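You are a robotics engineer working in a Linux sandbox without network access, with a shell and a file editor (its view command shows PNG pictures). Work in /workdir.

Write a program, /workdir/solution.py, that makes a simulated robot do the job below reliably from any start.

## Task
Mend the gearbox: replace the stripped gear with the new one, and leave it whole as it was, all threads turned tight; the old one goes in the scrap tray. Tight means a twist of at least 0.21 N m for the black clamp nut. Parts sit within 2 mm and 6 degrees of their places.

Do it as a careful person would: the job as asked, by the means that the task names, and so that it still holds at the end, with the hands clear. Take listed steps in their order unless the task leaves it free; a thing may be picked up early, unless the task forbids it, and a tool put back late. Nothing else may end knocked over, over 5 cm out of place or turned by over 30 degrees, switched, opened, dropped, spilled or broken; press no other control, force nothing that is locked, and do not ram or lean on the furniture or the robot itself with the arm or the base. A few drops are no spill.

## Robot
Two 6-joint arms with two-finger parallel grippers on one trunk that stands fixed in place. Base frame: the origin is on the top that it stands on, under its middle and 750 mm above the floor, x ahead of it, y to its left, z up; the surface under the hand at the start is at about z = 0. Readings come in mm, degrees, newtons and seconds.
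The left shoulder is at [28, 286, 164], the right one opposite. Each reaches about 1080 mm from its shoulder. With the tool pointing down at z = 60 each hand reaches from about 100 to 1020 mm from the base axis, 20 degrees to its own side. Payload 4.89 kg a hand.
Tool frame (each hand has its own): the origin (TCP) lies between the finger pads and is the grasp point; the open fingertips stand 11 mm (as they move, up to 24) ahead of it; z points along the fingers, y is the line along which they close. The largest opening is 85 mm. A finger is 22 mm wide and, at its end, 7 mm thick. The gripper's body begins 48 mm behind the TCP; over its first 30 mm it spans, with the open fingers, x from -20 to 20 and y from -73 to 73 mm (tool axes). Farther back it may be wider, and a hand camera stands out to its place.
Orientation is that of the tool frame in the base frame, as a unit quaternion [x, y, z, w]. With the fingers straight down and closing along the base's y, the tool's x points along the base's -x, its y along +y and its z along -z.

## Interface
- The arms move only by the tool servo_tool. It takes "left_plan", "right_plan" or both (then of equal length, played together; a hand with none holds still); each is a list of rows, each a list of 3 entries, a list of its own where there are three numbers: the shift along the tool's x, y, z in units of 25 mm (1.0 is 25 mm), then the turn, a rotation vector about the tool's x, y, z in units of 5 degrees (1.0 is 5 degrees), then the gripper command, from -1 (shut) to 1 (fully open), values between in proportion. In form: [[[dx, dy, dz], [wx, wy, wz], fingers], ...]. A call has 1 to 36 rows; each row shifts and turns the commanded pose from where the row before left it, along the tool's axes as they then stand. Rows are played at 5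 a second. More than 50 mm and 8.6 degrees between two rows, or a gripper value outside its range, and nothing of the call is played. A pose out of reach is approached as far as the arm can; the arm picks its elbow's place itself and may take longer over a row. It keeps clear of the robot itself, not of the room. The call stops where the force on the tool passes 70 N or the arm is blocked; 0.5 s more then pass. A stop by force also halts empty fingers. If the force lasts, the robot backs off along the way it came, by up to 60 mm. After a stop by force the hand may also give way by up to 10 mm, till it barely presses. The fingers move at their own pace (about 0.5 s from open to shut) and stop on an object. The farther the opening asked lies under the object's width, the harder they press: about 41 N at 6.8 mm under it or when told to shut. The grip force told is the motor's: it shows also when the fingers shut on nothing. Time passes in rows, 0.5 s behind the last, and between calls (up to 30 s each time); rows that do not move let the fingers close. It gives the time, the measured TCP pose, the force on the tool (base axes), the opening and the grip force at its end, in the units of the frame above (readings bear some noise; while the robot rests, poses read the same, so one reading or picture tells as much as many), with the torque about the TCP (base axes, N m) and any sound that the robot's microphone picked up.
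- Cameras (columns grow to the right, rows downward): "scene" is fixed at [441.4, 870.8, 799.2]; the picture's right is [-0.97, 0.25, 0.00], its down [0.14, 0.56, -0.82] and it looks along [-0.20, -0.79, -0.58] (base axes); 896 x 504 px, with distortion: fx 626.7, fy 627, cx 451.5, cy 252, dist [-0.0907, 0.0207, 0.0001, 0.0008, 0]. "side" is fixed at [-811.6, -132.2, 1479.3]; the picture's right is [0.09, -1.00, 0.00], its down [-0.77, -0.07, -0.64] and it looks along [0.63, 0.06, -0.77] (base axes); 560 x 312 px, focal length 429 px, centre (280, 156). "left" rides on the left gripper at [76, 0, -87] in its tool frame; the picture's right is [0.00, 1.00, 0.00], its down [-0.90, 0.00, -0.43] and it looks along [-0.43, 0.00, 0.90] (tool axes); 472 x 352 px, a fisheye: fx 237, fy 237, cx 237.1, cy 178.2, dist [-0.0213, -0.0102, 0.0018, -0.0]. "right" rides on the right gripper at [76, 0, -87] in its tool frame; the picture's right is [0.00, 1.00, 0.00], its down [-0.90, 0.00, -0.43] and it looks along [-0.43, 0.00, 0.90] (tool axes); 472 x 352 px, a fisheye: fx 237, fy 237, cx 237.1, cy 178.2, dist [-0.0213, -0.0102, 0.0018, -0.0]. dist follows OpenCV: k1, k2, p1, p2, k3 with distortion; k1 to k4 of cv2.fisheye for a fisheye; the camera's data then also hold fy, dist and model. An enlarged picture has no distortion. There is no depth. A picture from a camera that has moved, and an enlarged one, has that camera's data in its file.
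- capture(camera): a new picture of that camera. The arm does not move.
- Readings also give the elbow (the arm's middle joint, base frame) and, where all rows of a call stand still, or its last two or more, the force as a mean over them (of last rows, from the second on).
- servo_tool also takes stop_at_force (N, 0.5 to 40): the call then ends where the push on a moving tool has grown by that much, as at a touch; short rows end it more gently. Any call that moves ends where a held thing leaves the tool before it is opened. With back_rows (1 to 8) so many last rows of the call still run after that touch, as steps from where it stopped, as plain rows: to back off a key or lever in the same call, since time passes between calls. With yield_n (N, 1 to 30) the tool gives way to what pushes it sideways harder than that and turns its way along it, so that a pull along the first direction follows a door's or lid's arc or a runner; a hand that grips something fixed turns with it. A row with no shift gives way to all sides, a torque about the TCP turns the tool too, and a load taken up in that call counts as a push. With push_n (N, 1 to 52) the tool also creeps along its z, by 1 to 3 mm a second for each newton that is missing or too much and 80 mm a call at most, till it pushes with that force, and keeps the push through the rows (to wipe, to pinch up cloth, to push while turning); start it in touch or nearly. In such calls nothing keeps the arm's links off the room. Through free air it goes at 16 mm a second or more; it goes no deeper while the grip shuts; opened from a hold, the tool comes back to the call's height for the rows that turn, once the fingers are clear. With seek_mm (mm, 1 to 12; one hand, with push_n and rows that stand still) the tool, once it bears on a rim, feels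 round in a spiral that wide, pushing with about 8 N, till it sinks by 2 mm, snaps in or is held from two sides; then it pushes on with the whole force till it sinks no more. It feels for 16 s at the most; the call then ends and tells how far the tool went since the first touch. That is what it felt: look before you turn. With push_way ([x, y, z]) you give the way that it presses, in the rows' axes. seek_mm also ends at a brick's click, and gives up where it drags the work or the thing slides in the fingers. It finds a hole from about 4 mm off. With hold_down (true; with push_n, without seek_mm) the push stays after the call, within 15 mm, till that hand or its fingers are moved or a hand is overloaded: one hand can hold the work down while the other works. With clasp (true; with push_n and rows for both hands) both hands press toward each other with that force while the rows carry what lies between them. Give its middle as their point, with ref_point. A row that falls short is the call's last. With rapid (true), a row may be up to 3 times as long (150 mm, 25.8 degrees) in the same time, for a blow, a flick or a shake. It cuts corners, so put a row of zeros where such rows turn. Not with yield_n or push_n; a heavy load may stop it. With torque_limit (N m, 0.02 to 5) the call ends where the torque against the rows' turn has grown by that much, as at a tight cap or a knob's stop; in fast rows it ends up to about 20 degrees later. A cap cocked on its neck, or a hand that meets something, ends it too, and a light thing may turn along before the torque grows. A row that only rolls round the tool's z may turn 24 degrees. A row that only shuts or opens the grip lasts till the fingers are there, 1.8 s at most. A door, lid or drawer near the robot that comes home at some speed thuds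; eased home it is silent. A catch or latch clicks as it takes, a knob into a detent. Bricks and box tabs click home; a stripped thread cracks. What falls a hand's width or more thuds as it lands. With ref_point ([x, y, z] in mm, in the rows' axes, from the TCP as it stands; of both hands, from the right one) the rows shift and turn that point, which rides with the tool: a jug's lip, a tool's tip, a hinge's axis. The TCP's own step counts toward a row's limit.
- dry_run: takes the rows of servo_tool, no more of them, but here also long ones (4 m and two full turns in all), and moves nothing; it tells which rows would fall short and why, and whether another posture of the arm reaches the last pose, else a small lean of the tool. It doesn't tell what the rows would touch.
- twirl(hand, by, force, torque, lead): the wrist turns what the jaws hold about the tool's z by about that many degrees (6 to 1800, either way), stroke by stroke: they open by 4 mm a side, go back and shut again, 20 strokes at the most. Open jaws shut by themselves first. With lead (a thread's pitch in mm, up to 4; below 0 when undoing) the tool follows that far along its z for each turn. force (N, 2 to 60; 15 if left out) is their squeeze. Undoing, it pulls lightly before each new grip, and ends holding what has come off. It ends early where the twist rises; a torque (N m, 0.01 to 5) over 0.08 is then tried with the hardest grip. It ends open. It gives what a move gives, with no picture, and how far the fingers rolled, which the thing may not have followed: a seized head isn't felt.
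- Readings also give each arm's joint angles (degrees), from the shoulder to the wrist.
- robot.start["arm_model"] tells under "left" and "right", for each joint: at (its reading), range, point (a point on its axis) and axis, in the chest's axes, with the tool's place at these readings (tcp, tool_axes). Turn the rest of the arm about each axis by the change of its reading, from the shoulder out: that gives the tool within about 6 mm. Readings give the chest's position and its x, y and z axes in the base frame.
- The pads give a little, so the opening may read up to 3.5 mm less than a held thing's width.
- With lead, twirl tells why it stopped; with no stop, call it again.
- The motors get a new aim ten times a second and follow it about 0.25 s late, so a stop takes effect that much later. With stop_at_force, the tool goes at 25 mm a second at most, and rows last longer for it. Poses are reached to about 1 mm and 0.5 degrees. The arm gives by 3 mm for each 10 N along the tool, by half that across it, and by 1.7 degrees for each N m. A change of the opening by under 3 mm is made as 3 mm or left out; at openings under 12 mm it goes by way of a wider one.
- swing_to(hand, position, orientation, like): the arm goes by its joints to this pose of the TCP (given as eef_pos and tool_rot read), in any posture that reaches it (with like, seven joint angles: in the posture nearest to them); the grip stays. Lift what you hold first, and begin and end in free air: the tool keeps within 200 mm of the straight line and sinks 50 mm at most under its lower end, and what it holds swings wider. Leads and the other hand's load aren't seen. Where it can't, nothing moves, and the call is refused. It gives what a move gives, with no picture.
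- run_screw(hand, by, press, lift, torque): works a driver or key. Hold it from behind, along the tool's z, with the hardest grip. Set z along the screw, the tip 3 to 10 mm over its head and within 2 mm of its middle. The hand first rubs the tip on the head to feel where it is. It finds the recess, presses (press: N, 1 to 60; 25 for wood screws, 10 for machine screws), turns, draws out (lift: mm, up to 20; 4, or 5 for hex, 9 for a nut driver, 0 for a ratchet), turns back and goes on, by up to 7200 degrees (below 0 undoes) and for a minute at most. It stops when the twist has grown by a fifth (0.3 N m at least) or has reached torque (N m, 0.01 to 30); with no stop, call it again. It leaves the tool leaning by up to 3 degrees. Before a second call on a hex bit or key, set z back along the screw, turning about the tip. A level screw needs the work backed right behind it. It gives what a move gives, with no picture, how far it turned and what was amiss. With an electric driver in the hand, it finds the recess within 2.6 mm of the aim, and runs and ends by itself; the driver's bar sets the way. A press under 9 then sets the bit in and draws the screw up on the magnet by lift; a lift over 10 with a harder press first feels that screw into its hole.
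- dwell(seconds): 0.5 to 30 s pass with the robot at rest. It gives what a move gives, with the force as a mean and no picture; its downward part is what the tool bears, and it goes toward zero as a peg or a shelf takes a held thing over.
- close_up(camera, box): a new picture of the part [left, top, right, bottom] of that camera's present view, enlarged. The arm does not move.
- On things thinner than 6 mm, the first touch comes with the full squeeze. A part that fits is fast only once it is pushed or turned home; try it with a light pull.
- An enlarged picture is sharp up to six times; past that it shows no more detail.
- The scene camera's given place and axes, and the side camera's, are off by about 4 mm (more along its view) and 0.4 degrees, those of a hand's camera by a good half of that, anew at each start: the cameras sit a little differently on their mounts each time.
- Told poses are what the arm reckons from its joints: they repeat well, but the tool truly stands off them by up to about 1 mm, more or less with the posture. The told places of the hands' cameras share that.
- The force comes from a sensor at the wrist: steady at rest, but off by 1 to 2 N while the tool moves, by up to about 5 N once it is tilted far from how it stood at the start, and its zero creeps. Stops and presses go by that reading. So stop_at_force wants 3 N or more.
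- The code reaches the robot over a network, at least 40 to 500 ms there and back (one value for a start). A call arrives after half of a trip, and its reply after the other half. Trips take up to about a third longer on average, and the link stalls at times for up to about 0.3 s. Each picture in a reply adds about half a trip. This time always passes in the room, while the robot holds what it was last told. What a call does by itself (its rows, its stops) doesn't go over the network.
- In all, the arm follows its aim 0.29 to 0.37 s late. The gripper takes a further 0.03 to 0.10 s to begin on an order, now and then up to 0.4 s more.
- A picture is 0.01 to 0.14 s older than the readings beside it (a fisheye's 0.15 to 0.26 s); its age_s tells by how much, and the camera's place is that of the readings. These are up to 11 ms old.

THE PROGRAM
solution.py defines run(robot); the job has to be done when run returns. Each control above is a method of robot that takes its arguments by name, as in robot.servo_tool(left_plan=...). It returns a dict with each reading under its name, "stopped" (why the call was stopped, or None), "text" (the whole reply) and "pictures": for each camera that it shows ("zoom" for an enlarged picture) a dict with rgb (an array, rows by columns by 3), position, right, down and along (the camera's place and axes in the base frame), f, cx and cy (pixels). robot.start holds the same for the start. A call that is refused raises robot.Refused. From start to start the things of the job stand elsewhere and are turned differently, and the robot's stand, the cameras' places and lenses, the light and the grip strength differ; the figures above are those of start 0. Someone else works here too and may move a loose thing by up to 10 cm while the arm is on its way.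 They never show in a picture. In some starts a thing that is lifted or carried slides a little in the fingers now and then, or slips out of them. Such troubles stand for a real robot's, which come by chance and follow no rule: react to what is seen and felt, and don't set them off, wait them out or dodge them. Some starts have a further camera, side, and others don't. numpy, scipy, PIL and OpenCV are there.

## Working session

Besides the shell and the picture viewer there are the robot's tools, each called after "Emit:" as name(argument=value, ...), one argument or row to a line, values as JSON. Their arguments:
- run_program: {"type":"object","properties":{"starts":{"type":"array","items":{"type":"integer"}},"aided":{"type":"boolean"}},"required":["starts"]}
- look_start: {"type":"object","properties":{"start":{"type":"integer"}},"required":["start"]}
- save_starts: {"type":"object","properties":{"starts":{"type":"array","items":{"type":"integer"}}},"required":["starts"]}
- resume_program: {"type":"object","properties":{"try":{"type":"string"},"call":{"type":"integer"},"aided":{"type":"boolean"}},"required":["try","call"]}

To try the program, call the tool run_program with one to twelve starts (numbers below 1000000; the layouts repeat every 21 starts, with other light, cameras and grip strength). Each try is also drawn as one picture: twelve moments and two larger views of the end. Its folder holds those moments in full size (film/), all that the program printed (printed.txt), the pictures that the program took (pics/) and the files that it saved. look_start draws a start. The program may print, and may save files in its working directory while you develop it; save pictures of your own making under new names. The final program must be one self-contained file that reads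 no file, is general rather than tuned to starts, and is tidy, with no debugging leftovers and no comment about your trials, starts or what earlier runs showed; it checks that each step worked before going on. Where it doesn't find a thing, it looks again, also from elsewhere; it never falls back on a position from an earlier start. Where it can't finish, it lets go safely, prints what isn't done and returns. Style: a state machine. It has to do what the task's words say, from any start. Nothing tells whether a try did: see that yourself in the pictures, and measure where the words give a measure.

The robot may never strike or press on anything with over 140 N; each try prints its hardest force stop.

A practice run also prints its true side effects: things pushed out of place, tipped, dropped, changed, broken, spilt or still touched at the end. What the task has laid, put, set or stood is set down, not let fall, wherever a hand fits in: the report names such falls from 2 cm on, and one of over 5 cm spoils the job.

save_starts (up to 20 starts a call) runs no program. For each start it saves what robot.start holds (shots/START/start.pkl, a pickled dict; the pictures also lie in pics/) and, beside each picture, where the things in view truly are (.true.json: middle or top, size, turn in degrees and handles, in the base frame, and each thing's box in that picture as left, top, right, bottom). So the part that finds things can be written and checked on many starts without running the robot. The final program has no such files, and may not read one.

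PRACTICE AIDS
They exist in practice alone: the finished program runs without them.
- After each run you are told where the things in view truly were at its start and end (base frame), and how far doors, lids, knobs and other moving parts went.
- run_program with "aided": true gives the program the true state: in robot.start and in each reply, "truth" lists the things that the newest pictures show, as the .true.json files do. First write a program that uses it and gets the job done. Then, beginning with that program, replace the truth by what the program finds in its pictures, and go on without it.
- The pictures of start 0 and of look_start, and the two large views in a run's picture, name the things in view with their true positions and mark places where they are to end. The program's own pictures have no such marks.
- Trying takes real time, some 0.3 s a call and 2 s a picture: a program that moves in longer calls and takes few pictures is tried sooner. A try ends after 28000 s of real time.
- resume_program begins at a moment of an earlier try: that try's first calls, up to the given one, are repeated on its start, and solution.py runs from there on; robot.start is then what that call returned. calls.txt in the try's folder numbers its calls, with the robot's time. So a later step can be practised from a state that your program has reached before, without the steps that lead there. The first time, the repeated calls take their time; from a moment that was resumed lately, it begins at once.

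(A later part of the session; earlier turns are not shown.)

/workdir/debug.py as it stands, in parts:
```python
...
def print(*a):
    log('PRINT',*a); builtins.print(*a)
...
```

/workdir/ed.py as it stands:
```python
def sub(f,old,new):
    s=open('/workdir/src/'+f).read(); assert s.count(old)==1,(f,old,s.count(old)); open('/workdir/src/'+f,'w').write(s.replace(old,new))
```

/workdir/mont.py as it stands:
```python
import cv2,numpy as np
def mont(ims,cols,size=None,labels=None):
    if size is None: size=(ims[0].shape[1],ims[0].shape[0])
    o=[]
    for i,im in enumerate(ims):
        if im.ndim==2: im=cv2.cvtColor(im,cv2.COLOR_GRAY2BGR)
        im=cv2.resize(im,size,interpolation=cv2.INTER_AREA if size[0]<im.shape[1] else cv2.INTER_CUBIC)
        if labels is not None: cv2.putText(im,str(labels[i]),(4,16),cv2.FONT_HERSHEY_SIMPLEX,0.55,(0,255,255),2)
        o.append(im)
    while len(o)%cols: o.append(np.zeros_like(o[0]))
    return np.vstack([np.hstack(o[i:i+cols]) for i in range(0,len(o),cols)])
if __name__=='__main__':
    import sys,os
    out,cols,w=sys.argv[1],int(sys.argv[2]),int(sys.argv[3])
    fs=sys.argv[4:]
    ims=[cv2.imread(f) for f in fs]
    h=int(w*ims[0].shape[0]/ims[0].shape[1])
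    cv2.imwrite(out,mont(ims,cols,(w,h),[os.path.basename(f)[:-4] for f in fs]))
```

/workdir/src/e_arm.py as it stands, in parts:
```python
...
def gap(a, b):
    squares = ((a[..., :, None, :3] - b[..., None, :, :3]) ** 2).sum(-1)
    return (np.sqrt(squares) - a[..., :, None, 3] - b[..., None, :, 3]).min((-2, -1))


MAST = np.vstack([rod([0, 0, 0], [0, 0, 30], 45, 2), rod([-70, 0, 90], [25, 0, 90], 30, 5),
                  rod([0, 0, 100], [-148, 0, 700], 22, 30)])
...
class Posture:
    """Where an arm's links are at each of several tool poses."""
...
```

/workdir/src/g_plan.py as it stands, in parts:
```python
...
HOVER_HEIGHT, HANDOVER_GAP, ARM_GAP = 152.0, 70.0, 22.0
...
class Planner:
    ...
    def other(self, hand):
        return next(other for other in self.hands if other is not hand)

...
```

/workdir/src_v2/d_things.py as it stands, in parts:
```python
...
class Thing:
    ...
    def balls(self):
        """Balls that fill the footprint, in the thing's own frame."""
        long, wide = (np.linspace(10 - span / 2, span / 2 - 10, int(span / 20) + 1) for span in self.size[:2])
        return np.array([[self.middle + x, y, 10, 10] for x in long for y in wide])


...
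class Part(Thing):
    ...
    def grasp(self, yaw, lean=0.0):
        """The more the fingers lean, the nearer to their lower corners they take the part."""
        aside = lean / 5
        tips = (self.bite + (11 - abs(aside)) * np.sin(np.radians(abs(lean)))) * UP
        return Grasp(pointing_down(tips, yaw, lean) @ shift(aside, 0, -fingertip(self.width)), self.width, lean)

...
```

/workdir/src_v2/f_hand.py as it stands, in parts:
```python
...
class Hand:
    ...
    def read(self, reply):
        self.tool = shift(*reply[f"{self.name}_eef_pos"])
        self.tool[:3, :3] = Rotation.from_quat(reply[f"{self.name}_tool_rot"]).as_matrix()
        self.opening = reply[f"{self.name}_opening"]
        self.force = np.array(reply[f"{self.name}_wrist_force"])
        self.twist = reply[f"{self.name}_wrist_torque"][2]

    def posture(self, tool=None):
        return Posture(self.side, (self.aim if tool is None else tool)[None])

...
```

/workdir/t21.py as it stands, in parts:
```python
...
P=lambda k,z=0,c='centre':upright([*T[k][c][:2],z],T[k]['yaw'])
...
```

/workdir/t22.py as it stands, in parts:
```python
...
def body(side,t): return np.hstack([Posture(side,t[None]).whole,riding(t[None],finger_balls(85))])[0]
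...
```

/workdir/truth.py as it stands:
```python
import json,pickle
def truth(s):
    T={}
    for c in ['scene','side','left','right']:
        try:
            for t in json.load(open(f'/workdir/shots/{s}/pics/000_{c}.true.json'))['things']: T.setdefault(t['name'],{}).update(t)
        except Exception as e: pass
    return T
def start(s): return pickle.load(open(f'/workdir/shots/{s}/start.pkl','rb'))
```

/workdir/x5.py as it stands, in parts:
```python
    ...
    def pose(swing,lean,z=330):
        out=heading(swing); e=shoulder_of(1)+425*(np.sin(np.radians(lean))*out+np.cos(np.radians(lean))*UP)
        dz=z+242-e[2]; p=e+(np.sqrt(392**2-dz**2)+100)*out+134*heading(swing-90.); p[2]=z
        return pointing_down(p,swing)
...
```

```bash
cd /workdir && cat mock.py && cat mockall.sh && cat t21.py && cat t22.py && cat debug.py && diff src/e_arm.py src_v2/e_arm.py; diff src/g_plan.py src_v2/g_plan.py
```

```text
"""kinematic mock: perception replaced by truth; checks planning in all layouts"""
import sys,os
from dev import *
from truth import truth,start
import json
def full_truth(s):
    T={}
    for k in (s%21,s%21+21):
        if k<40: T.update(truth(k))
    for f in glob.glob(f'/workdir/runs/008_start{s%21}/sv*.pkl'): T.update(load(f).truth)
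    for f in glob.glob(f'/workdir/overviews/{s%21}/*.pkl'): T.update(loadv(f).truth)
    T.setdefault('gearbox leaflet',dict(centre=[-170,600,133],yaw=70))
    return T
class Mock:
    class Refused(Exception): pass
    def __init__(s,n):
        s.start=start(n); s.T=full_truth(n); s.t=0; s.n=0; s.pose={}; s.op={}; s.minleaf=1e9; s.mins={}
        for h in ('left','right'):
            T=shift(*s.start[h+'_eef_pos']); T[:3,:3]=Rotation.from_quat(s.start[h+'_tool_rot']).as_matrix(); s.pose[h]=T; s.op[h]=85
        s.thread=2100; s.on=True
        L=s.T['gearbox leaflet']; s.leaf=upright([*L['centre'][:2],0],L['yaw'])
        if carried(inverse(s.leaf),s.T['gearbox case']['centre'])[1]>0: s.leaf=s.leaf@turn(z=180)
        s.leafpts=carried(s.leaf,[[x,-96+t*140,t*265] for x in np.linspace(-210,210,30) for t in np.linspace(0,1,22)])
    def dry_run(s,**k): s.t+=.3; return {'text':'ok'}
    def servo_tool(s,**k):
        h='left' if 'left_plan' in k else 'right'; rows=k[h+'_plan']; assert 1<=len(rows)<=36; stop=None; m=s.m
        hand=[x for x in m.hands if x.name==h][0]; tw=0
        for d,w,g in rows:
            assert length(np.array(d))*25<=50 and (length(np.array(w))*5<=8.6 or (abs(w[2])*5<=24 and abs(w[0])+abs(w[1])<1e-5)),(d,w); assert -1<=g<=1
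            new=s.pose[h]@shift(*np.array(d)*25)@turn(*np.array(w)*5)
            s.op[h]=max((g+1)*42.5,m.part.width if m.part and hand is m.hand else 0); s.t+=.2
            if hand.load is m.bench.nut and g==-1 and s.on:
                s.thread+=w[2]*5; tw=max(0,s.thread-2090)*.013
                if 'torque_limit' in k and tw>.12: stop='torque'
                if 'stop_at_force' in k and d[2]<0:
                    if s.thread>0: stop="row's line"; break
                    s.on=False
            if hand.load and 'stop_at_force' in k and new[2,3]<s.pose[h][2,3]:
                isn=hand.load is m.bench.nut and m.goal=='case'
                if (new@hand.hold)[2,3]<m.target[2,3]+6*isn-1:
                    if isn: s.on=True; s.thread=1
                    stop="row's line"; break
            s.pose[h]=new
            P=Posture(hand.side,new[None]); B=np.hstack([P.whole,riding(new[None],hand.tips())])
            o=m.planner.other(hand)
            for n,v in (('leaf',gap(B,np.c_[s.leafpts,np.zeros(len(s.leafpts))])[0]),('other',gap(B,o.body())[0]),('own',gap(P.end,P.root)[0]),('mast',gap(B,MAST)[0]),('slack',P.slack[0])): s.mins[n]=min(s.mins.get(n,1e9),round(v))
            if os.environ.get('LEAF'):
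                gl=np.array([gap(B[:,i:i+1],np.c_[s.leafpts,np.zeros(len(s.leafpts))])[0] for i in range(B.shape[1])]) if gap(B,np.c_[s.leafpts,np.zeros(len(s.leafpts))])[0]<float(os.environ['LEAF']) else None
                if gl is not None:
                    import traceback; i=gl.argmin(); print('LEAF',h,round(gl[i]),BALLS[i],B[0,i].round(),'room',m.room.gaps(B)[0,i].round(),ps(new),[f.name for f in traceback.extract_stack()[3:-1]])
            if stop: break
        s.t+=.8; s.n+=1
        o={'stopped':stop,'text':'','time':s.t}
        for h in s.pose: o.update({h+'_eef_pos':s.pose[h][:3,3],h+'_tool_rot':Rotation.from_matrix(s.pose[h][:3,:3]).as_quat(),h+'_opening':s.op[h],h+'_wrist_force':[0,0,0],h+'_wrist_torque':[0,0,tw],h+'_finger_force':33})
        return o
def go(n,verbose=False):
    r=Mock(n); m=r.m=Mender(r); T=r.T; b=m.bench; E=m.eyes
    P=lambda k,z=0,c='centre':upright([*T[k][c][:2],z],T[k]['yaw'])
    def overlook(hand):
        if getattr(r,'done',0): return
        r.done=1; fs=glob.glob(f'/workdir/overviews/{n%21}/*.pkl')
        if fs:
            for f in fs: m.room.add(loadv(f))
        else:
            R=m.room; loc=carried(inverse(r.leaf),R.floor); occ=(abs(loc[...,0])<215)&(abs(loc[...,1])<100)
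            occ|=(R.floor[...,0]>(330 if n%21==12 else 620))
            R.seen_free[:]=R.seen_free|~occ[...,None]
            for s in (1,-1,0): R.seen_free[length(R.floor-[60*abs(s),420*s,0])<85,0]=False
    E.overlook=overlook
    globals()['red_tray']=sys.modules['dev'].red_tray=lambda *a:P('gears scrap',0,'top')
    E.guesses=lambda t:[P('gearbox case') if t is b.case else P('new gear')]
    def find(t,g,tries=3):
        for hand in E.vantages(g[:3,3]+t.size[2]/2*UP): E.note(t,g); return True
    E.find=find
    def cal(h,t): m.planner.roll_range(h,h.aim); h.calibrated=True; r.t+=12; return True
    E.calibrate=cal
    for k in dir(E):
        if k.startswith('sight') or k.startswith('confirm'): setattr(E,k,lambda *a,**k:True)
    E.sight=lambda h,p:h.calibrated or cal(h,p)
    for h in m.hands: h.look=lambda:None
    tv=m.planner.travel
    def travel(h,g):
        try: tv(h,g)
        except Trouble:
            if os.environ.get('WHY'): why(m.planner,h,g); sys.exit()
            raise
    m.planner.travel=travel
    out=[]; rel=m.release
    def release():
        out.append('%s:%s%s>%s'%(m.part.name[:3],m.hand.name[0],'%.0f'%(180-tilt_of(m.hand.aim)) if tilt_of(m.hand.aim)<175 else '',m.goal[0] if m.goal!='table' else '(%d,%d)'%tuple(m.target[:2,3]))); return rel()
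    m.release=release
    m.leave_off=lambda:None
    t=time.time(); m.run()
    print(n,'OK' if m.tight else 'FAIL','t%.0f n%d cpu%.0f'%(r.t,r.n,time.time()-t),m.room.back,*r.mins.values(),' '.join(out),flush=True)
if __name__=='__main__':
    for n in map(int,sys.argv[1:]): go(n)
#!/bin/bash
cd /workdir; export OMP_NUM_THREADS=1 OPENBLAS_NUM_THREADS=1
timeout 570 python3 mock.py 13 12 11 10 17 0 9 1 2 3 > /tmp/m1.txt 2>&1 &
timeout 570 python3 mock.py 4 5 6 7 8 14 15 16 18 19 20 > /tmp/m2.txt 2>&1; wait; cat /tmp/m1.txt /tmp/m2.txt | uniq -c | cut -c6-230
from dev import *
from mock import *
n=int(sys.argv[1])
r=Mock(n); m=r.m=Mender(r); T=r.T; b=m.bench
P=lambda k,z=0,c='centre':upright([*T[k][c][:2],z],T[k]['yaw'])
for f in glob.glob(f'/workdir/overviews/{n%21}/*.pkl'): m.room.add(loadv(f))
b.move_case(P('gearbox case')); b.scrap.pose=P('gears scrap',0,'top'); b.spares.pose=P('new gear'); m.planner.things=b.standing; m.room.update(b.standing())
pl=m.planner
for part in (b.nut,):
  for hand in m.hands:
    o=pl.other(hand); rests=o.body(pl.rests(o))
    for yaw in range(0,360,30):
        tool=part.pose@part.grasp(yaw).tool; s=''
        for t in (stood_off(tool),hovering(tool),tool):
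            firm,loose,balls=pl.margins(hand,t[None],finger_balls(44),False)
            g=[gap(balls,a)[0] for a in rests]; a=rests[np.argmax(g)]
            D=length(balls[0,:,None,:3]-a[None,:,:3])-balls[0,:,None,3]-a[None,:,3]; i,j=np.unravel_index(D.argmin(),D.shape)
            s+=' | firm %4.0f slack %4.0f loose %4.0f other %3.0f %s-%s'%(firm[0],hand.posture(t).slack[0],loose.min(),max(g),BALLS[i],BALLS[j])
        print(part.name,hand.name,yaw,s)
from dev import *
import re,collections
D=sum([pickle.load(open(f,'rb')) for f in glob.glob('runs/023*/probe.pkl')],[])
def body(side,t): return np.hstack([Posture(side,t[None]).whole,riding(t[None],finger_balls(85))])[0]
R=collections.defaultdict(list); none=collections.Counter(); S=[]
for d in D:
    m=re.search(r'\(row (\d+): ([^;]*);',d['text'])
    i=int(m.group(1))-1 if m else -1
    a,b=body(d['A'],d['a']),body(-d['A'],d['rows'][i])
    G=length(a[:,None,:3]-b[None,:,:3])-a[:,None,3]-b[None,:,3]; p,q=np.unravel_index(G.argmin(),G.shape)
    key=tuple(sorted((BALLS[p],BALLS[q])))
    if not m or 'other arm' not in m.group(2): none[(m and m.group(2),key)]+=1; continue
    R[key].append(round(G.min())); S.append((d,i))
for k in sorted(R): print(k,len(R[k]),sorted(R[k]) if len(R[k])<14 else np.percentile(R[k],[0,10,25,50,75,90,100]))
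print(none)
print()
rows=[]
for d,i in S:
    a,b=body(d['A'],d['a']),body(-d['A'],d['rows'][i])
    for a,b in ((a,b),(b,a)):
        G=length(a[:,None,:3]-b[None,:,:3])-a[:,None,3]-b[None,:,3]; p,q=np.unravel_index(G.argmin(),G.shape)
        if BALLS[p]=='up':
            z=unit(a[14,:3]-a[4,:3]); u=unit(a[3,:3]-a[2,:3]); x=np.cross(u,z)
            rows.append((p,G.min(),np.c_[(b[:,:3]-a[4,:3])@np.c_[x,u,z],b[:,3]],q))
for k in range(4,15): print(k-4,sorted(round(r[1]) for r in rows if r[0]==k))
from scipy.optimize import least_squares
big=[r for r in rows if r[0]>=12]
def res(p):
    return [min((length(r[2][:,:3]-[0,p[0],p[1]])-r[2][:,3]-p[2]).min(), (np.hypot(np.hypot(r[2][:,0],r[2][:,1]),np.maximum(r[2][:,2]-p[4],0))-r[2][:,3]-p[3]).min()) for r in big]
s=least_squares(res,[0,400,90,60,380],loss='soft_l1',f_scale=4); print(s.x,np.sort(s.fun).round())
print()
def seg(P,a,b):
    t=np.clip((P-a)@(b-a)/((b-a)@(b-a)),0,1); return length(P-a-t[:,None]*(b-a))
def res(p): return [(seg(r[2][:,:3],np.array([0,p[0],0]),np.array([0,p[1],p[2]]))-r[2][:,3]-p[3]).min() for r in rows]
s=least_squares(res,[0,0,400,80],loss='soft_l1',f_scale=4); print(s.x,np.sort(s.fun).round())
im=np.full((500,500,3),255,np.uint8)
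for r in rows:
    c=r[2][r[3]]; d=np.hypot(c[0],c[1])
    if c[2]<410:
        p=c[:2]*(d-c[3])/d; cv2.circle(im,(int(250+2*p[0]),int(250-2*p[1])),3,(int(255-c[2]*.6),0,int(c[2]*.6)),-1)
        print(c[2].round(),p.round(),BALLS[r[3]],end=' | ')
cv2.circle(im,(250,250),120,(0,150,0)); cv2.circle(im,(250,250),160,(0,150,0)); cv2.imwrite('v/a.jpg',im)


# ======================= development wrapper
import builtins, pickle, time as _time, os as _os, traceback as _tb
_T={'t':0.0,'n':0,'pic':0,'truth':{}, 'cpu':_time.process_time()}
def log(*a):
    with open('log.txt','a') as f: builtins.print('%d/%.0f'%(_T['n'],_T['t']),*a,file=f)
def print(*a):
    log('PRINT',*a); builtins.print(*a)
def _f(v,n=1): return '('+' '.join('%.*f'%(n,x) for x in v)+')'
def _ps(T): return '%s y%.1f t%.1f'%(_f(T[:3,3]),yaw_of(T),tilt_of(T))
class _Robot:
    def __init__(s,r): s._r=r; s.start=r.start; s.Refused=r.Refused
    def __getattr__(s,name):
        f=getattr(s._r,name)
        def g(**k):
            o=f(**k); _T['n']+=1; _T['t']=o.get('time') or _T['t']
            if name=='servo_tool':
                h='left' if 'left_plan' in k else 'right'
                log('   ',h[0],len(k[h+'_plan']),{a:b for a,b in k.items() if 'plan' not in a and a!='push_way'} or '',_f(o[h+'_eef_pos']),'q%.0f'%o[h+'_joint angles'][6],'F',_f(o[h+'_wrist_force']),'T%.2f'%o[h+'_wrist_torque'][2],'op',o[h+'_opening'],o[h+'_finger_force'],
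                    *[l.replace("the force on the tool changed by as much as was asked; the commanded pose now lies on the row's line, as far along as the tool got",'touch')[:260] for l in o['text'].split('\n') if not l.startswith(('time','left_','right_','chest','right joints','left joints'))])
            if name=='dry_run' and 'fall short' in o['text']: log('    DRY',o['text'][:200])
            if o.get('truth'): _T['truth']={t['name']:t for t in o['truth']}
            return o
        return g
_N={'gearbox':'gearbox case','pinion':'brass pinion','output gear':'orange output gear','cover':'clear gearbox cover','clamp nut':'black clamp nut'}
def _err(th,pose=None):
    t=_T['truth'].get(_N.get(th.name,th.name)); pose=th.pose if pose is None else pose
    if not t or pose is None: return ''
    return 'err %s y%.0f truetilt %s'%(_f(carried(pose,[th.middle,0,th.size[2]/2])-t['centre']),wrap(yaw_of(pose)-t['yaw'],th.period or 1e-3),t['tilt'])
def _wrap(cls,name,after=None,before=None):
    f=getattr(cls,name)
    def g(*a,**k):
        if before: before(*a,**k)
        r=f(*a,**k)
        if after: after(r,*a,**k)
        return r
    g.__name__=name; setattr(cls,name,g)
def _saveview(v,hand,*a):
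    _T['pic']+=1; v.id=_T['pic']
    pickle.dump(dict(data=v.data,err=hand.mount_error,tool=v.tool,opening=v.opening,truth=_T['truth'],hand=hand.name,load=hand.load and hand.load.name,hold=hand.hold,
        things={t.name:(t.pose,getattr(t,'place',None)) for t in [_T['m'].bench.case,_T['m'].bench.scrap,_T['m'].bench.spares]+_T['m'].bench.parts},state=_T.get('state'),part=_T['m'].part and _T['m'].part.name),open('v%03d.pkl'%v.id,'wb'))
_wrap(Hand,'look',_saveview); _wrap(Hand,'look_at',_saveview)
_locate=locate
def locate(view,outline,guess,*a,**k):
    r=_locate(view,outline,guess,*a,**k)
    if not _T.get('quiet'): log('      loc v%s n%d share %.2f'%(getattr(view,'id','?'),len(outline),r[0]),_ps(r[1]),'d',_f(r[1][:3,3]-guess[:3,3]),'%.1f'%wrap(yaw_of(r[1])-yaw_of(guess)))
    return r
_wrap(Eyes,'sight',lambda r,s,h,p,*a,**k:log('  sight',p.name,r,_ps(p.pose),_err(p)))
_wrap(Eyes,'sight_case',lambda r,s,h,*a,**k:log('  sight_case',r,_ps(s.bench.case.pose),_err(s.bench.case)))
_wrap(Eyes,'sight_load',lambda r,s,h:log('  sight_load',r,'hold',_f(h.hold[:3,3]),_ps(h.tool@h.hold),_err(h.load,h.tool@h.hold)))
_wrap(Eyes,'find',lambda r,s,t,*a,**k:log('  find',t.name,r,t.pose is not None and _ps(t.pose),_err(t)))
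_wrap(Eyes,'calibrate',lambda r,s,h,t:log('  calibrate',h.name,r,_f(h.mount_error[:3,3],2),_f(turn_of(h.mount_error),2),_err(t)))
_wrap(Hand,'settle',lambda r,h,g,*a:log('    settle',_f(h.tool[:3,3]-g[:3,3],2),_f(turn_of(inverse(g)@h.tool),2)))
_wrap(Mender,'sink',lambda r,m:log('  sink height %.1f'%m.height()))
def _quiet(*a): _T['quiet']=True
def _sightings(r,s,p,*a): _T['quiet']=False; log('  sightings',p.name,'v%d'%_T['pic'],*['| %.2f %s %s'%(x,_ps(q),_err(p,q)) for x,q in r[:2]])
_wrap(Eyes,'sightings',_sightings,_quiet)
_wrap(Bench,'sort_in',lambda r,b,p:log('  sort_in',p.name,p.place,_ps(p.pose),_err(p)))
_wrap(Mender,'plan',lambda r,m,h:log('  plan',m.hand.name,'lean',m.grasp.lean,'w',m.grasp.width,_ps(r),'taker',m.taker and m.taker.name))
def _enter(n):
    def f(s,*a):
        _T['state']=n; log('STATE',n,s.part and s.part.name,s.goal,s.hand and s.hand.name,'cpu%.0f'%(_time.process_time()-_T['cpu']))
    return f
for _n in STATES if 'STATES' in globals() else 'survey identify approach take unscrew lift hand_over set_down release aim seat catch_thread tighten run_down recover withdraw search'.split():
    if hasattr(Mender,_n): _wrap(Mender,_n,before=_enter(_n))
def run(robot):
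    try:
        m=_T['m']=Mender(_Robot(robot)); m.run()
    except Exception: log(_tb.format_exc()); raise
    log('END')
60,62c60,62
<         self.root = np.hstack([rod(base - 110 * UP, base, 72, 3),
<                                rod(base + 138 * inward, elbow + 148 * inward, 81, 12)])
<         self.middle = np.hstack([rod(elbow + 7 * inward, elbow + 70 * inward, 70, 2),
---
>         self.root = np.hstack([rod(base - 110 * UP, base - 60 * UP, 70, 2), rod(base, base + 138 * inward, 81, 2),
>                                rod(base + 138 * inward, elbow + 138 * inward, 60, 11)])
>         self.middle = np.hstack([rod(elbow + 7 * inward, elbow + 60 * inward, 70, 2),
3c3
< HOVER_HEIGHT, HANDOVER_GAP, ARM_GAP = 152.0, 70.0, 22.0
---
> HOVER_HEIGHT, HANDOVER_GAP, ARM_GAP = 152.0, 70.0, 15.0
42c42
<         firm = [posture.slack, gap(np.hstack([posture.end, tips]), posture.root) - ARM_GAP, gap(balls, MAST) - 6,
---
>         firm = [posture.slack, gap(np.hstack([posture.end, tips]), posture.root) - ARM_GAP - 8, gap(balls, MAST) - 6,
```

```bash
cd /workdir && cat dev.py | head -60; sed -i 's/stood_off(tool)/stood_off(tool,0)/' t21.py; python3 t21.py 12; python3 t22.py | cut -c1-400
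```

```text
import glob,pickle,sys,os,time
for _f in sorted(glob.glob('/workdir/src/*.py')): exec(compile(open(_f).read(),_f,'exec'))
from mont import mont
np.set_printoptions(suppress=True,linewidth=200,precision=2)
def load(f,err=np.eye(4),h=None):
    P=pickle.load(open(f,'rb')); st=P['state']
    h=h or min(('left','right'),key=lambda h:np.linalg.norm(np.array(st[h+'_eef_pos'])-P['position']))
    T=shift(*st[h+'_eef_pos']); T[:3,:3]=Rotation.from_quat(st[h+'_tool_rot']).as_matrix()
    v=View(P,err,T,st[h+'_opening']); v.hand=h; v.truth={t['name']:t for t in P.get('truth') or []}; return v
def draw(v,items,k=2,crop=None):
    im=cv2.resize(np.ascontiguousarray((255*(v.rgb[...,::-1]/255.)**0.7).astype(np.uint8)),None,fx=k,fy=k,interpolation=cv2.INTER_CUBIC)
    for o,pose in items:
        o=placed(pose,o); X=o[facing(v.eye,o),0]; s=v.sees(X)
        for u,ok in zip(v.project(X),s):
            if np.abs(u).max()<3000: cv2.circle(im,tuple((((u+.5)*k-.5)*16).astype(int).tolist()),14,(0,255,0) if ok else (0,0,255),-1,cv2.LINE_AA,4)
    return im
def ps(T): return '(%.2f %.2f %.2f) yaw %.2f tilt %.2f'%(*T[:3,3],yaw_of(T),tilt_of(T))
def loadv(f):
    d=pickle.load(open(f,'rb')); v=View(d['data'],d['err'],d['tool'],d['opening']); v.d=d; v.truth=d['truth']; return v
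BALLS=['foot']*3+['sh']*1+['up']*11+['el']*2+['fore']*10+['w1']*4+['w2']*4+['w3']*4+['body']*3+['cam']*2+['kn']*5+['f']*8+['load']*99
def why(pl,hand,goal,most=24):
    print('from',ps(hand.aim),hand.posture().roll,'to',ps(goal),hand.posture(goal).roll)
    other=pl.other(hand).body()
    for track in itertools.islice(pl.ways(hand,goal),most):
        fine=np.array([hand.aim]+[pose for a, b in zip([hand.aim, *track], track) for pose in between(a, b, 16)])
        firm,loose,balls=pl.margins(hand,fine,hand.tips()); P=Posture(hand.side,fine)
        sh=np.minimum(12, loose[[0, -1]].min(0) - 3) - loose; i,j=np.unravel_index(sh.argmax(),sh.shape)
        print(len(track),'z%d'%fine[:,2,3].max(),'firm %.0f (%.0f %.0f) slack %.0f mast %.0f other %.0f short %.0f'%(firm.min(),firm[0],firm[-1],P.slack.min(),gap(balls,MAST).min(),gap(balls,other).min(),sh.max()),BALLS[j+15],balls[i,j+15,:3].round())
clamp nut left 0  | firm  -69 slack   -8 loose  -50 other 176 up-up | firm  -69 slack   -8 loose  -50 other 176 up-up | firm  -71 slack   -8 loose  -62 other 172 up-up
clamp nut left 30  | firm  -69 slack   -8 loose  -50 other 176 up-up | firm  -69 slack   -8 loose  -50 other 176 up-up | firm  -76 slack   -8 loose  -62 other 172 up-up
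clamp nut left 60  | firm  -69 slack   -8 loose  -50 other 176 up-up | firm  -69 slack   -8 loose  -50 other 176 up-up | firm  -89 slack   -8 loose  -62 other 172 up-up
clamp nut left 90  | firm  -69 slack   -8 loose  -50 other 176 up-up | firm  -69 slack   -8 loose  -50 other 176 up-up | firm  -76 slack   -8 loose  -62 other 172 up-up
clamp nut left 120  | firm  -69 slack   -8 loose  -50 other 176 up-up | firm  -69 slack   -8 loose  -50 other 176 up-up | firm  -71 slack   -8 loose  -62 other 172 up-up
clamp nut left 150  | firm  -69 slack  -35 loose  -50 other 176 up-up | firm  -69 slack  -35 loose  -50 other 176 up-up | firm  -71 slack  -35 loose  -62 other 172 up-up
clamp nut left 180  | firm  -69 slack   -8 loose  -50 other 176 up-up | firm  -69 slack   -8 loose  -50 other 176 up-up | firm  -71 slack   -8 loose  -62 other 172 up-up
clamp nut left 210  | firm  -69 slack   -8 loose  -50 other 176 up-up | firm  -69 slack   -8 loose  -50 other 176 up-up | firm  -76 slack   -8 loose  -62 other 172 up-up
clamp nut left 240  | firm  -69 slack   -8 loose  -50 other 176 up-up | firm  -69 slack   -8 loose  -50 other 176 up-up | firm  -89 slack   -8 loose  -62 other 172 up-up
clamp nut left 270  | firm  -69 slack   -8 loose  -50 other 176 up-up | firm  -69 slack   -8 loose  -50 other 176 up-up | firm  -76 slack   -8 loose  -62 other 172 up-up
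clamp nut left 300  | firm  -69 slack   -8 loose  -50 other 176 up-up | firm  -69 slack   -8 loose  -50 other 176 up-up | firm  -71 slack   -8 loose  -62 other 172 up-up
clamp nut left 330  | firm  -69 slack   -8 loose  -50 other 176 up-up | firm  -69 slack   -8 loose  -50 other 176 up-up | firm  -71 slack   -8 loose  -62 other 172 up-up
clamp nut right 0  | firm    0 slack   17 loose   12 other  25 kn-foot | firm    0 slack   17 loose   12 other  25 kn-foot | firm   -0 slack   26 loose   15 other  15 kn-foot
clamp nut right 30  | firm    0 slack   17 loose   20 other  34 kn-foot | firm    0 slack   17 loose   20 other  34 kn-foot | firm   -0 slack   26 loose   20 other  25 kn-foot
clamp nut right 60  | firm    0 slack   17 loose   24 other  53 w2-up | firm    0 slack   17 loose   24 other  53 w2-up | firm   -0 slack   26 loose   24 other  48 body-foot
clamp nut right 90  | firm    0 slack   17 loose   24 other  53 w2-up | firm    0 slack   17 loose   24 other  53 w2-up | firm   -0 slack   26 loose   24 other  48 body-foot
clamp nut right 120  | firm    0 slack   17 loose   24 other  53 kn-foot | firm    0 slack   17 loose   24 other  53 kn-foot | firm   -0 slack   26 loose   24 other  45 kn-foot
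clamp nut right 150  | firm  -31 slack  -31 loose   15 other  32 kn-foot | firm  -31 slack  -31 loose   15 other  32 kn-foot | firm  -31 slack  -31 loose   24 other  23 kn-foot
clamp nut right 180  | firm    0 slack   17 loose   12 other  25 kn-foot | firm    0 slack   17 loose   12 other  25 kn-foot | firm   -0 slack   26 loose   15 other  15 kn-foot
clamp nut right 210  | firm    0 slack   17 loose   20 other  34 kn-foot | firm    0 slack   17 loose   20 other  34 kn-foot | firm   -0 slack   26 loose   20 other  25 kn-foot
clamp nut right 240  | firm    0 slack   17 loose   -2 other  37 cam-foot | firm    0 slack   17 loose   -2 other  37 cam-foot | firm   -0 slack   26 loose   -2 other  17 cam-foot
clamp nut right 270  | firm    0 slack   17 loose  -17 other  25 cam-foot | firm    0 slack   17 loose  -17 other  25 cam-foot | firm   -0 slack   26 loose  -11 other   2 cam-foot
clamp nut right 300  | firm    0 slack   17 loose   -2 other  40 cam-foot | firm    0 slack   17 loose   -2 other  40 cam-foot | firm   -0 slack   26 loose   -2 other  21 cam-foot
clamp nut right 330  | firm    0 slack   17 loose   15 other  32 kn-foot | firm    0 slack   17 loose   15 other  32 kn-foot | firm   -0 slack   26 loose   21 other  23 kn-foot
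('body', 'fore') 2 [6, 14]
('body', 'up') 1 [5]
('body', 'w1') 1 [14]
('body', 'w2') 2 [0, 5]
('body', 'w3') 2 [-2, 0]
('cam', 'fore') 7 [5, 7, 8, 11, 12, 13, 19]
('cam', 'up') 24 [-35.   -28.2  -20.25  -9.5    0.25   4.1    9.  ]
('cam', 'w1') 3 [5, 8, 9]
('cam', 'w2') 2 [-6, -6]
('cam', 'w3') 20 [-7.   -6.   -5.   -2.    3.25 11.1  12.  ]
('f', 'fore') 11 [9, 9, 13, 13, 14, 14, 15, 15, 15, 16, 18]
('f', 'w1') 5 [-8, 4, 8, 8, 11]
('f', 'w2') 3 [-3, 4, 4]
('f', 'w3') 9 [-8, -5, -3, 0, 2, 4, 5, 5, 10]
('fore', 'kn') 4 [15, 20, 23, 24]
('fore', 'w2') 20 [-7.   -6.   -1.25  2.5   4.    6.1   8.  ]
('fore', 'w3') 2 [6, 21]
('kn', 'sh') 2 [1, 2]
('kn', 'up') 33 [-26.  -16.  -10.   -3.    3.    8.6  22. ]
('kn', 'w1') 6 [-1, 9, 9, 10, 16, 21]
('kn', 'w2') 8 [-4, -4, -3, -1, 1, 1, 2, 4]
('kn', 'w3') 15 [-8.  -4.8 -2.5 -2.   0.5  4.4 13. ]
('up', 'w2') 25 [-31.  -27.8 -23.   -6.    1.    6.4   8. ]
('up', 'w3') 30 [-27.  -20.  -14.   -2.    8.   11.4  18. ]
('w1', 'w2') 4 [-1, -1, 1, 5]
('w1', 'w3') 1 [-1]
('w2', 'w2') 1 [4]
('w2', 'w3') 13 [-8, -7, -7, -6, -6, -5, -5, -3, -1, -1, -1, 2, 4]
('w3', 'w3') 1 [-1]
Counter({(None, ('w2', 'w3')): 36, (None, ('cam', 'up')): 12, (None, ('up', 'w2')): 11, ('joint 6 at its end (1 is at the shoulder)', ('kn', 'up')): 9, (None, ('w2', 'w2')): 9, (None, ('cam', 'w3')): 7, (None, ('up', 'w3')): 6, (None, ('kn', 'w3')): 4, (None, ('body', 'cam')): 3, (None, ('cam', 'w2')): 3, ('joint 6 at its end (1 is at the shoulder)', ('up', 'w2')): 3, (None, ('cam', 'f')): 2, (Non

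0 [0, 1, 2, 2, 11]
1 [-15, -12, -10, -10, -9, -9, -3, 0, 2, 3, 5, 5, 7]
2 [-30, -24, -23, -20, -19, -17, -16, -14, -5, -5, -4, -2]
3 [-26, -4, 3]
4 [-31, -26, -10, -7, -3, 3, 4, 9]
5 [-29, -29, -21, -17, -16, -15, -11, -6, -3, -2, -2]
6 [-35, -27, -23, -19, -17, -16, -12, -8, -6, -6, 0, 4, 5, 5]
7 [-33, -21, -19, -14, -14, -1, 0, 0, 0, 1, 1, 3]
8 [-2, 1, 5, 8, 8, 8, 10, 11]
9 [9, 9, 15, 16, 19]
10 [-26, -23, -23, -22, -20, -20, -14, -8, -5, -3, -3, -2, -1, 1, 4, 6, 8, 8, 8, 9, 18, 22]
[ 23.19 351.74  80.73  80.68 361.73] [-5. -5. -5. -4. -4. -4. -3. -3. -3. -2. -1. -1. -1. -1. -1. -1. -1. -1. -1. -0.  1.  1.  1.  2.  2.  2.  2.  2.  3.  4.  5.  6.  7.  9. 14.]

[ -0.96  31.59 381.24  66.54] [-34. -34. -24. -22. -21. -21. -20. -20. -18. -18. -18. -17. -16. -16. -15. -13. -13. -12. -12. -11. -11. -10.  -9.  -9.  -9.  -9.  -8.  -8.  -8.  -8.  -7.  -7.  -7.  -5.  -5.  -4.  -4.  -4.  -4.
  -3.  -3.  -3.  -3.  -3.  -2.  -2.  -2.  -1.  -0.  -0.  -0.  -0.  -0.  -0.   0.   0.   0.   0.   1.   1.   1.   1.   1.   1.   1.   1.   2.   2.   2.   2.   2.   2.   3.   3.   3.   3.   3.   4.
   4.   4.   5.   5.   5.   6.   6.   7.   7.   7.   8.   8.   9.   9.   9.  10.  10.  11.  11.  12.  12.  12.  12.  12.  12.  13.  14.  15.  15.  16.  17.  18.  19.  21.  23.]
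290.0 [-7. 83.] cam | 153.0 [59. 64.] kn | 44.0 [59. 30.] cam | 293.0 [ 9. 91.] w3 | 284.0 [ 3. 87.] w2 | 8.0 [75. 36.] kn | 71.0 [48. 39.] cam | 182.0 [50. 45.] kn | 311.0 [39. 90.] w3 | 47.0 [45. 56.] cam | 273.0 [ 0. 89.] w2 | 150.0 [54. 54.] w2 | 313.0 [34. 89.] w3 | 400.0 [-47.  84.] cam | 195.0 [56. 36.] w3 | 232.0 [-10.  86.] cam | 187.0 [50. 60.] w3 | 187.0 [43. 70.] kn | 319.0 [-7. 96.] w
```

```bash
cd /workdir && cat >> t21.py <<'E'
hand=m.hands[1]; t=b.nut.pose@b.nut.grasp(90).tool; P=Posture(-1,t[None])
print('mast',gap(P.root,MAST),gap(P.middle,MAST),gap(P.end,MAST),'back',m.room.back,(P.whole[...,0]-P.whole[...,3]).min(),P.swing)
E
python3 t21.py 12 | tail -1
```

```text
mast [5.92] [93.56] [324.15] back -360.0 -151.3036075304166 [70.77]
```

```bash
cd /workdir && python3 - <<'E'
from ed import sub
sub('g_plan.py','''        firm = [posture.slack, gap(np.hstack([posture.end, tips]), posture.root) - ARM_GAP, gap(balls, MAST) - 6,
                (balls[..., 0] - balls[..., 3]).min(1) - self.room.back,
''','''        firm = [posture.slack, gap(np.hstack([posture.end, tips]), posture.root) - ARM_GAP,
                gap(balls[:, posture.root.shape[1]:], MAST) - 6, gap(posture.root, MAST) + 15,
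                (balls[..., 0] - balls[..., 3]).min(1) - self.room.back,
''')
s=open('mock.py').read()
s=s.replace("            o=m.planner.other(hand)\n","            o=m.planner.other(hand); B0=B.copy(); B[:,4:15,3]-=21\n").replace("('other',gap(B,o.body())[0])","('other',gap(B0,o.body())[0])")
open('mock.py','w').write(s)
E
./mockall.sh
```

```text
 1 13 OK t480 n222 cpu39 -190.0 13 27 51 68 5 cla:l>(350,-80) cov:l>(430,-40) out:l>(550,-40) str:l>(250,40) str:r15>s new:l>c out:l>c cov:l>c cla:l>c
 1 12 OK t582 n314 cpu32 -360.0 50 23 65 26 4 cla:r>(230,280) cov:r15>(250,120) out:r15>(290,220) str:r>(270,-60) str:l45>s new:l15>(290,-120) new:r>c out:r15>c cov:r15>c cla:r>c
 1 11 OK t552 n307 cpu35 -190.0 18 22 148 50 22 cla:l>(190,-20) cov:l>(530,200) out:l>(250,-220) str:l>s new:r>(230,40) new:l15>c out:l>c cov:l>c cla:l>c
 1 10 OK t486 n226 cpu47 -190.0 34 26 50 78 15 cla:l>(550,0) cov:l>(550,120) out:l>(250,-160) str:l>(310,120) str:r15>s new:l>c out:l>c cov:l>c cla:l>c
 1 17 OK t390 n174 cpu22 -110.0 9 240 122 149 15 cla:l>(510,20) cov:l>(570,-60) out:l>(570,80) str:l15>s new:r15>c out:l>c cov:l>c cla:l>c
 1 0 OK t473 n235 cpu24 -190.0 28 28 154 33 15 cla:r>(270,80) cov:l>(230,-180) out:l>(510,220) str:l15>s new:r>c out:l>c cov:l>c cla:r>c
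 1 9 OK t460 n226 cpu21 -190.0 24 31 77 37 15 cla:r>(270,360) cov:l>(270,-60) out:l>(390,300) str:l>s new:r>c out:l>c cov:l>c cla:r>c
 1 1 OK t434 n177 cpu33 -190.0 7 22 72 41 11 cla:r>(390,-240) cov:r>(630,200) out:r>(390,-320) str:l15>s new:r>c out:r>c cov:r>c cla:r>c
 1 2 OK t427 n178 cpu22 -190.0 28 23 62 67 15 cla:r>(490,-300) cov:r>(390,-360) out:r>(310,-120) str:l>s new:r>c out:r>c cov:r>c cla:r>c
 1 3 OK t457 n228 cpu24 -190.0 23 28 160 48 15 cla:l>(250,-220) cov:l>(510,300) out:l>(270,0) str:l>s new:r15>c out:l>c cov:l>c cla:l>c
 1 4 OK t460 n222 cpu15 -190.0 20 25 108 20 15 cla:r>(270,140) cov:r>(290,-100) out:r>(190,180) str:l>s new:r>c out:r>c cov:l>c cla:r>c
 1 5 OK t419 n180 cpu24 -190.0 35 25 119 25 11 cla:r>(350,300) cov:l>(390,180) out:l>(530,320) str:l>s new:r>c out:l>c cov:l>c cla:r>c
 1 6 OK t457 n230 cpu19 -190.0 52 40 134 25 15 cla:r>(270,400) cov:r>(350,380) out:r>(250,100) str:l>s new:r15>c out:r15>c cov:r15>c cla:r>c
 1 7 OK t424 n190 cpu23 -190.0 26 37 94 57 15 cla:l>(270,-20) cov:l>(390,240) out:l>(330,60) str:l15>s new:r>(190,20) new:l>c out:l>c cov:l>c cla:l>c
 1 8 OK t455 n205 cpu32 -190.0 25 23 107 63 15 cla:l>(210,0) cov:l>(450,220) out:l>(290,-20) str:l>s new:r>(310,120) new:l>c out:l>c cov:l>c cla:l>c
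 1 14 OK t440 n215 cpu25 -190.0 40 27 80 68 15 cla:r>(330,-100) cov:r>(390,-280) out:r>(270,140) str:l>s new:r>c out:r>c cov:r>c cla:r>c
 1 15 OK t485 n241 cpu22 -190.0 -2 23 114 23 3 cla:l>(230,60) cov:l>(330,-420) out:l>(570,-240) str:l>s new:r15>c out:r15>c cov:l>c cla:l>c
 1 16 OK t403 n175 cpu20 -190.0 21 22 95 65 11 cla:r>(290,-80) cov:r>(290,200) out:r>(330,-160) str:l15>s new:r>c out:r>c cov:r>c cla:r>c
 1 18 OK t452 n221 cpu29 -190.0 17 31 115 67 15 cla:r>(310,-100) cov:r>(430,-260) out:r>(310,0) str:l>s new:r>c out:r>c cov:r>c cla:r>c
 1 19 OK t418 n178 cpu18 -190.0 25 27 95 27 15 cla:r>(270,380) cov:r>(290,-120) out:r>(210,420) str:l>s new:r>c out:r15>c cov:l>c cla:r>c
 2 set_down: the right arm found no free way
 1 20 OK t450 n200 cpu38 -190.0 18 26 69 68 15 cla:r>(390,-240) cov:r>(390,-320) out:r>(330,-200) str:l>s new:r>c out:r>c cov:r>c cla:r>c
```

```bash
cd /workdir && export OMP_NUM_THREADS=1 OPENBLAS_NUM_THREADS=1; (LEAF=10 python3 mock.py 15 > /tmp/a.txt 2>&1 &  LEAF=10 python3 mock.py 1 17 > /tmp/b.txt 2>&1; wait); cut -c1-250 /tmp/a.txt | head -20; cut -c1-250 /tmp/b.txt | head -20; grep -n "MAST" src/g_plan.py
```

```text
LEAF left 10 w2 [ 479. -155.  302.   46.] room -8.0 (570.00 -240.00 59.75) yaw -180.00 tilt 180.00 ['set_down', 'feel', 'follow']
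LEAF left 7 w2 [ 479. -155.  297.   46.] room -10.0 (570.00 -240.00 55.46) yaw -180.00 tilt 180.00 ['set_down', 'feel', 'follow']
LEAF left 4 w2 [ 479. -155.  293.   46.] room -12.0 (570.00 -240.00 51.18) yaw -180.00 tilt 180.00 ['set_down', 'feel', 'follow']
LEAF left 2 w2 [ 479. -155.  289.   46.] room -13.0 (570.00 -240.00 46.89) yaw -180.00 tilt 180.00 ['set_down', 'feel', 'follow']
LEAF left 2 w2 [ 479. -155.  289.   46.] room -13.0 (570.00 -240.00 46.89) yaw -180.00 tilt 180.00 ['set_down', 'feel', 'follow']
LEAF left 1 w2 [ 479. -155.  287.   46.] room -13.0 (570.00 -240.00 45.02) yaw -180.00 tilt 180.00 ['set_down', 'feel', 'follow']
LEAF left 0 w2 [ 479. -155.  285.   46.] room -14.0 (570.00 -240.00 43.14) yaw -180.00 tilt 180.00 ['set_down', 'feel', 'follow']
LEAF left 0 w2 [ 479. -155.  283.   46.] room -14.0 (570.00 -240.00 41.27) yaw -180.00 tilt 180.00 ['set_down', 'feel', 'follow']
LEAF left -1 w2 [ 479. -155.  281.   46.] room -14.0 (570.00 -240.00 39.39) yaw -180.00 tilt 180.00 ['set_down', 'feel', 'follow']
LEAF left -2 w2 [ 479. -155.  280.   46.] room -14.0 (570.00 -240.00 37.52) yaw -180.00 tilt 180.00 ['set_down', 'feel', 'follow']
LEAF left -2 w2 [ 479. -155.  280.   46.] room -14.0 (570.00 -240.00 37.52) yaw -180.00 tilt 180.00 ['release', 'release', 'let_go', 'set_fingers', 'follow']
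15 OK t485 n241 cpu22 -190.0 -2 23 114 23 3 cla:l>(230,60) cov:l>(330,-420) out:l>(570,-240) str:l>s new:r15>c out:r15>c cov:l>c cla:l>c
LEAF right 10 w2 [532. 123. 285.  46.] room -28.0 (630.00 200.00 42.94) yaw -176.00 tilt 180.00 ['set_down', 'feel', 'follow']
LEAF right 9 w2 [532. 123. 281.  46.] room -29.0 (630.00 200.00 38.65) yaw -176.00 tilt 180.00 ['set_down', 'feel', 'follow']
LEAF right 9 w2 [532. 123. 281.  46.] room -29.0 (630.00 200.00 38.65) yaw -176.00 tilt 180.00 ['set_down', 'feel', 'follow']
LEAF right 8 w2 [532. 123. 279.  46.] room -29.0 (630.00 200.00 36.77) yaw -176.00 tilt 180.00 ['set_down', 'feel', 'follow']
LEAF right 8 w2 [532. 123. 277.  46.] room -29.0 (630.00 200.00 34.90) yaw -176.00 tilt 180.00 ['set_down', 'feel', 'follow']
LEAF right 7 w2 [532. 123. 275.  46.] room -29.0 (630.00 200.00 33.02) yaw -176.00 tilt 180.00 ['set_down', 'feel', 'follow']
LEAF right 7 w2 [532. 123. 273.  46.] room -29.0 (630.00 200.00 31.15) yaw -176.00 tilt 180.00 ['set_down', 'feel', 'follow']
LEAF right 7 w2 [532. 123. 271.  46.] room -29.0 (630.00 200.00 29.27) yaw -176.00 tilt 180.00 ['set_down', 'feel', 'follow']
LEAF right 7 w2 [532. 123. 271.  46.] room -29.0 (630.00 200.00 29.27) yaw -176.00 tilt 180.00 ['release', 'release', 'let_go', 'set_fingers', 'follow']
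LEAF right 10 w2 [532. 123. 284.  46.] room -28.0 (630.00 200.00 42.07) yaw -176.00 tilt 180.00 ['take', 'feel', 'follow']
LEAF right 8 w2 [532. 123. 280.  46.] room -29.0 (630.00 200.00 37.57) yaw -176.00 tilt 180.00 ['take', 'feel', 'follow']
LEAF right 7 w2 [532. 123. 275.  46.] room -29.0 (630.00 200.00 33.07) yaw -176.00 tilt 180.00 ['take', 'feel', 'follow']
LEAF right 7 w2 [532. 123. 271.  46.] room -29.0 (630.00 200.00 28.57) yaw -176.00 tilt 180.00 ['take', 'feel', 'follow']
LEAF right 7 w2 [532. 123. 271.  46.] room -29.0 (630.00 200.00 28.57) yaw -176.00 tilt 180.00 ['take', 'feel', 'follow']
LEAF right 7 w2 [532. 123. 271.  46.] room -29.0 (630.00 200.00 28.57) yaw -176.00 tilt 180.00 ['take', 'grip', 'set_fingers', 'follow']
1 OK t434 n177 cpu33 -190.0 7 22 72 41 11 cla:r>(390,-240) cov:r>(630,200) out:r>(390,-320) str:l15>s new:r>c out:r>c cov:r>c cla:r>c
LEAF left 9 up [111. 288. 279.  60.] room -51.0 (481.05 394.09 650.07) yaw -165.00 tilt 180.00 ['approach', 'make_way', 'travel', 'travel', 'follow']
LEAF left 9 up [111. 288. 279.  60.] room -51.0 (481.05 394.09 650.07) yaw -165.00 tilt 180.00 ['approach', 'make_way', 'travel', 'travel', 'follow']
LEAF left 9 up [111. 288. 279.  60.] room -51.0 (481.05 394.09 650.00) yaw -165.00 tilt 180.00 ['withdraw', 'travel', 'travel', 'follow']
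LEAF left 9 up [111. 288. 279.  60.] room -51.0 (481.05 394.09 650.00) yaw -165.00 tilt 180.00 ['withdraw', 'travel', 'travel', 'follow']
43:                gap(balls[:, posture.root.shape[1]:], MAST) - 6, gap(posture.root, MAST) + 15,
```

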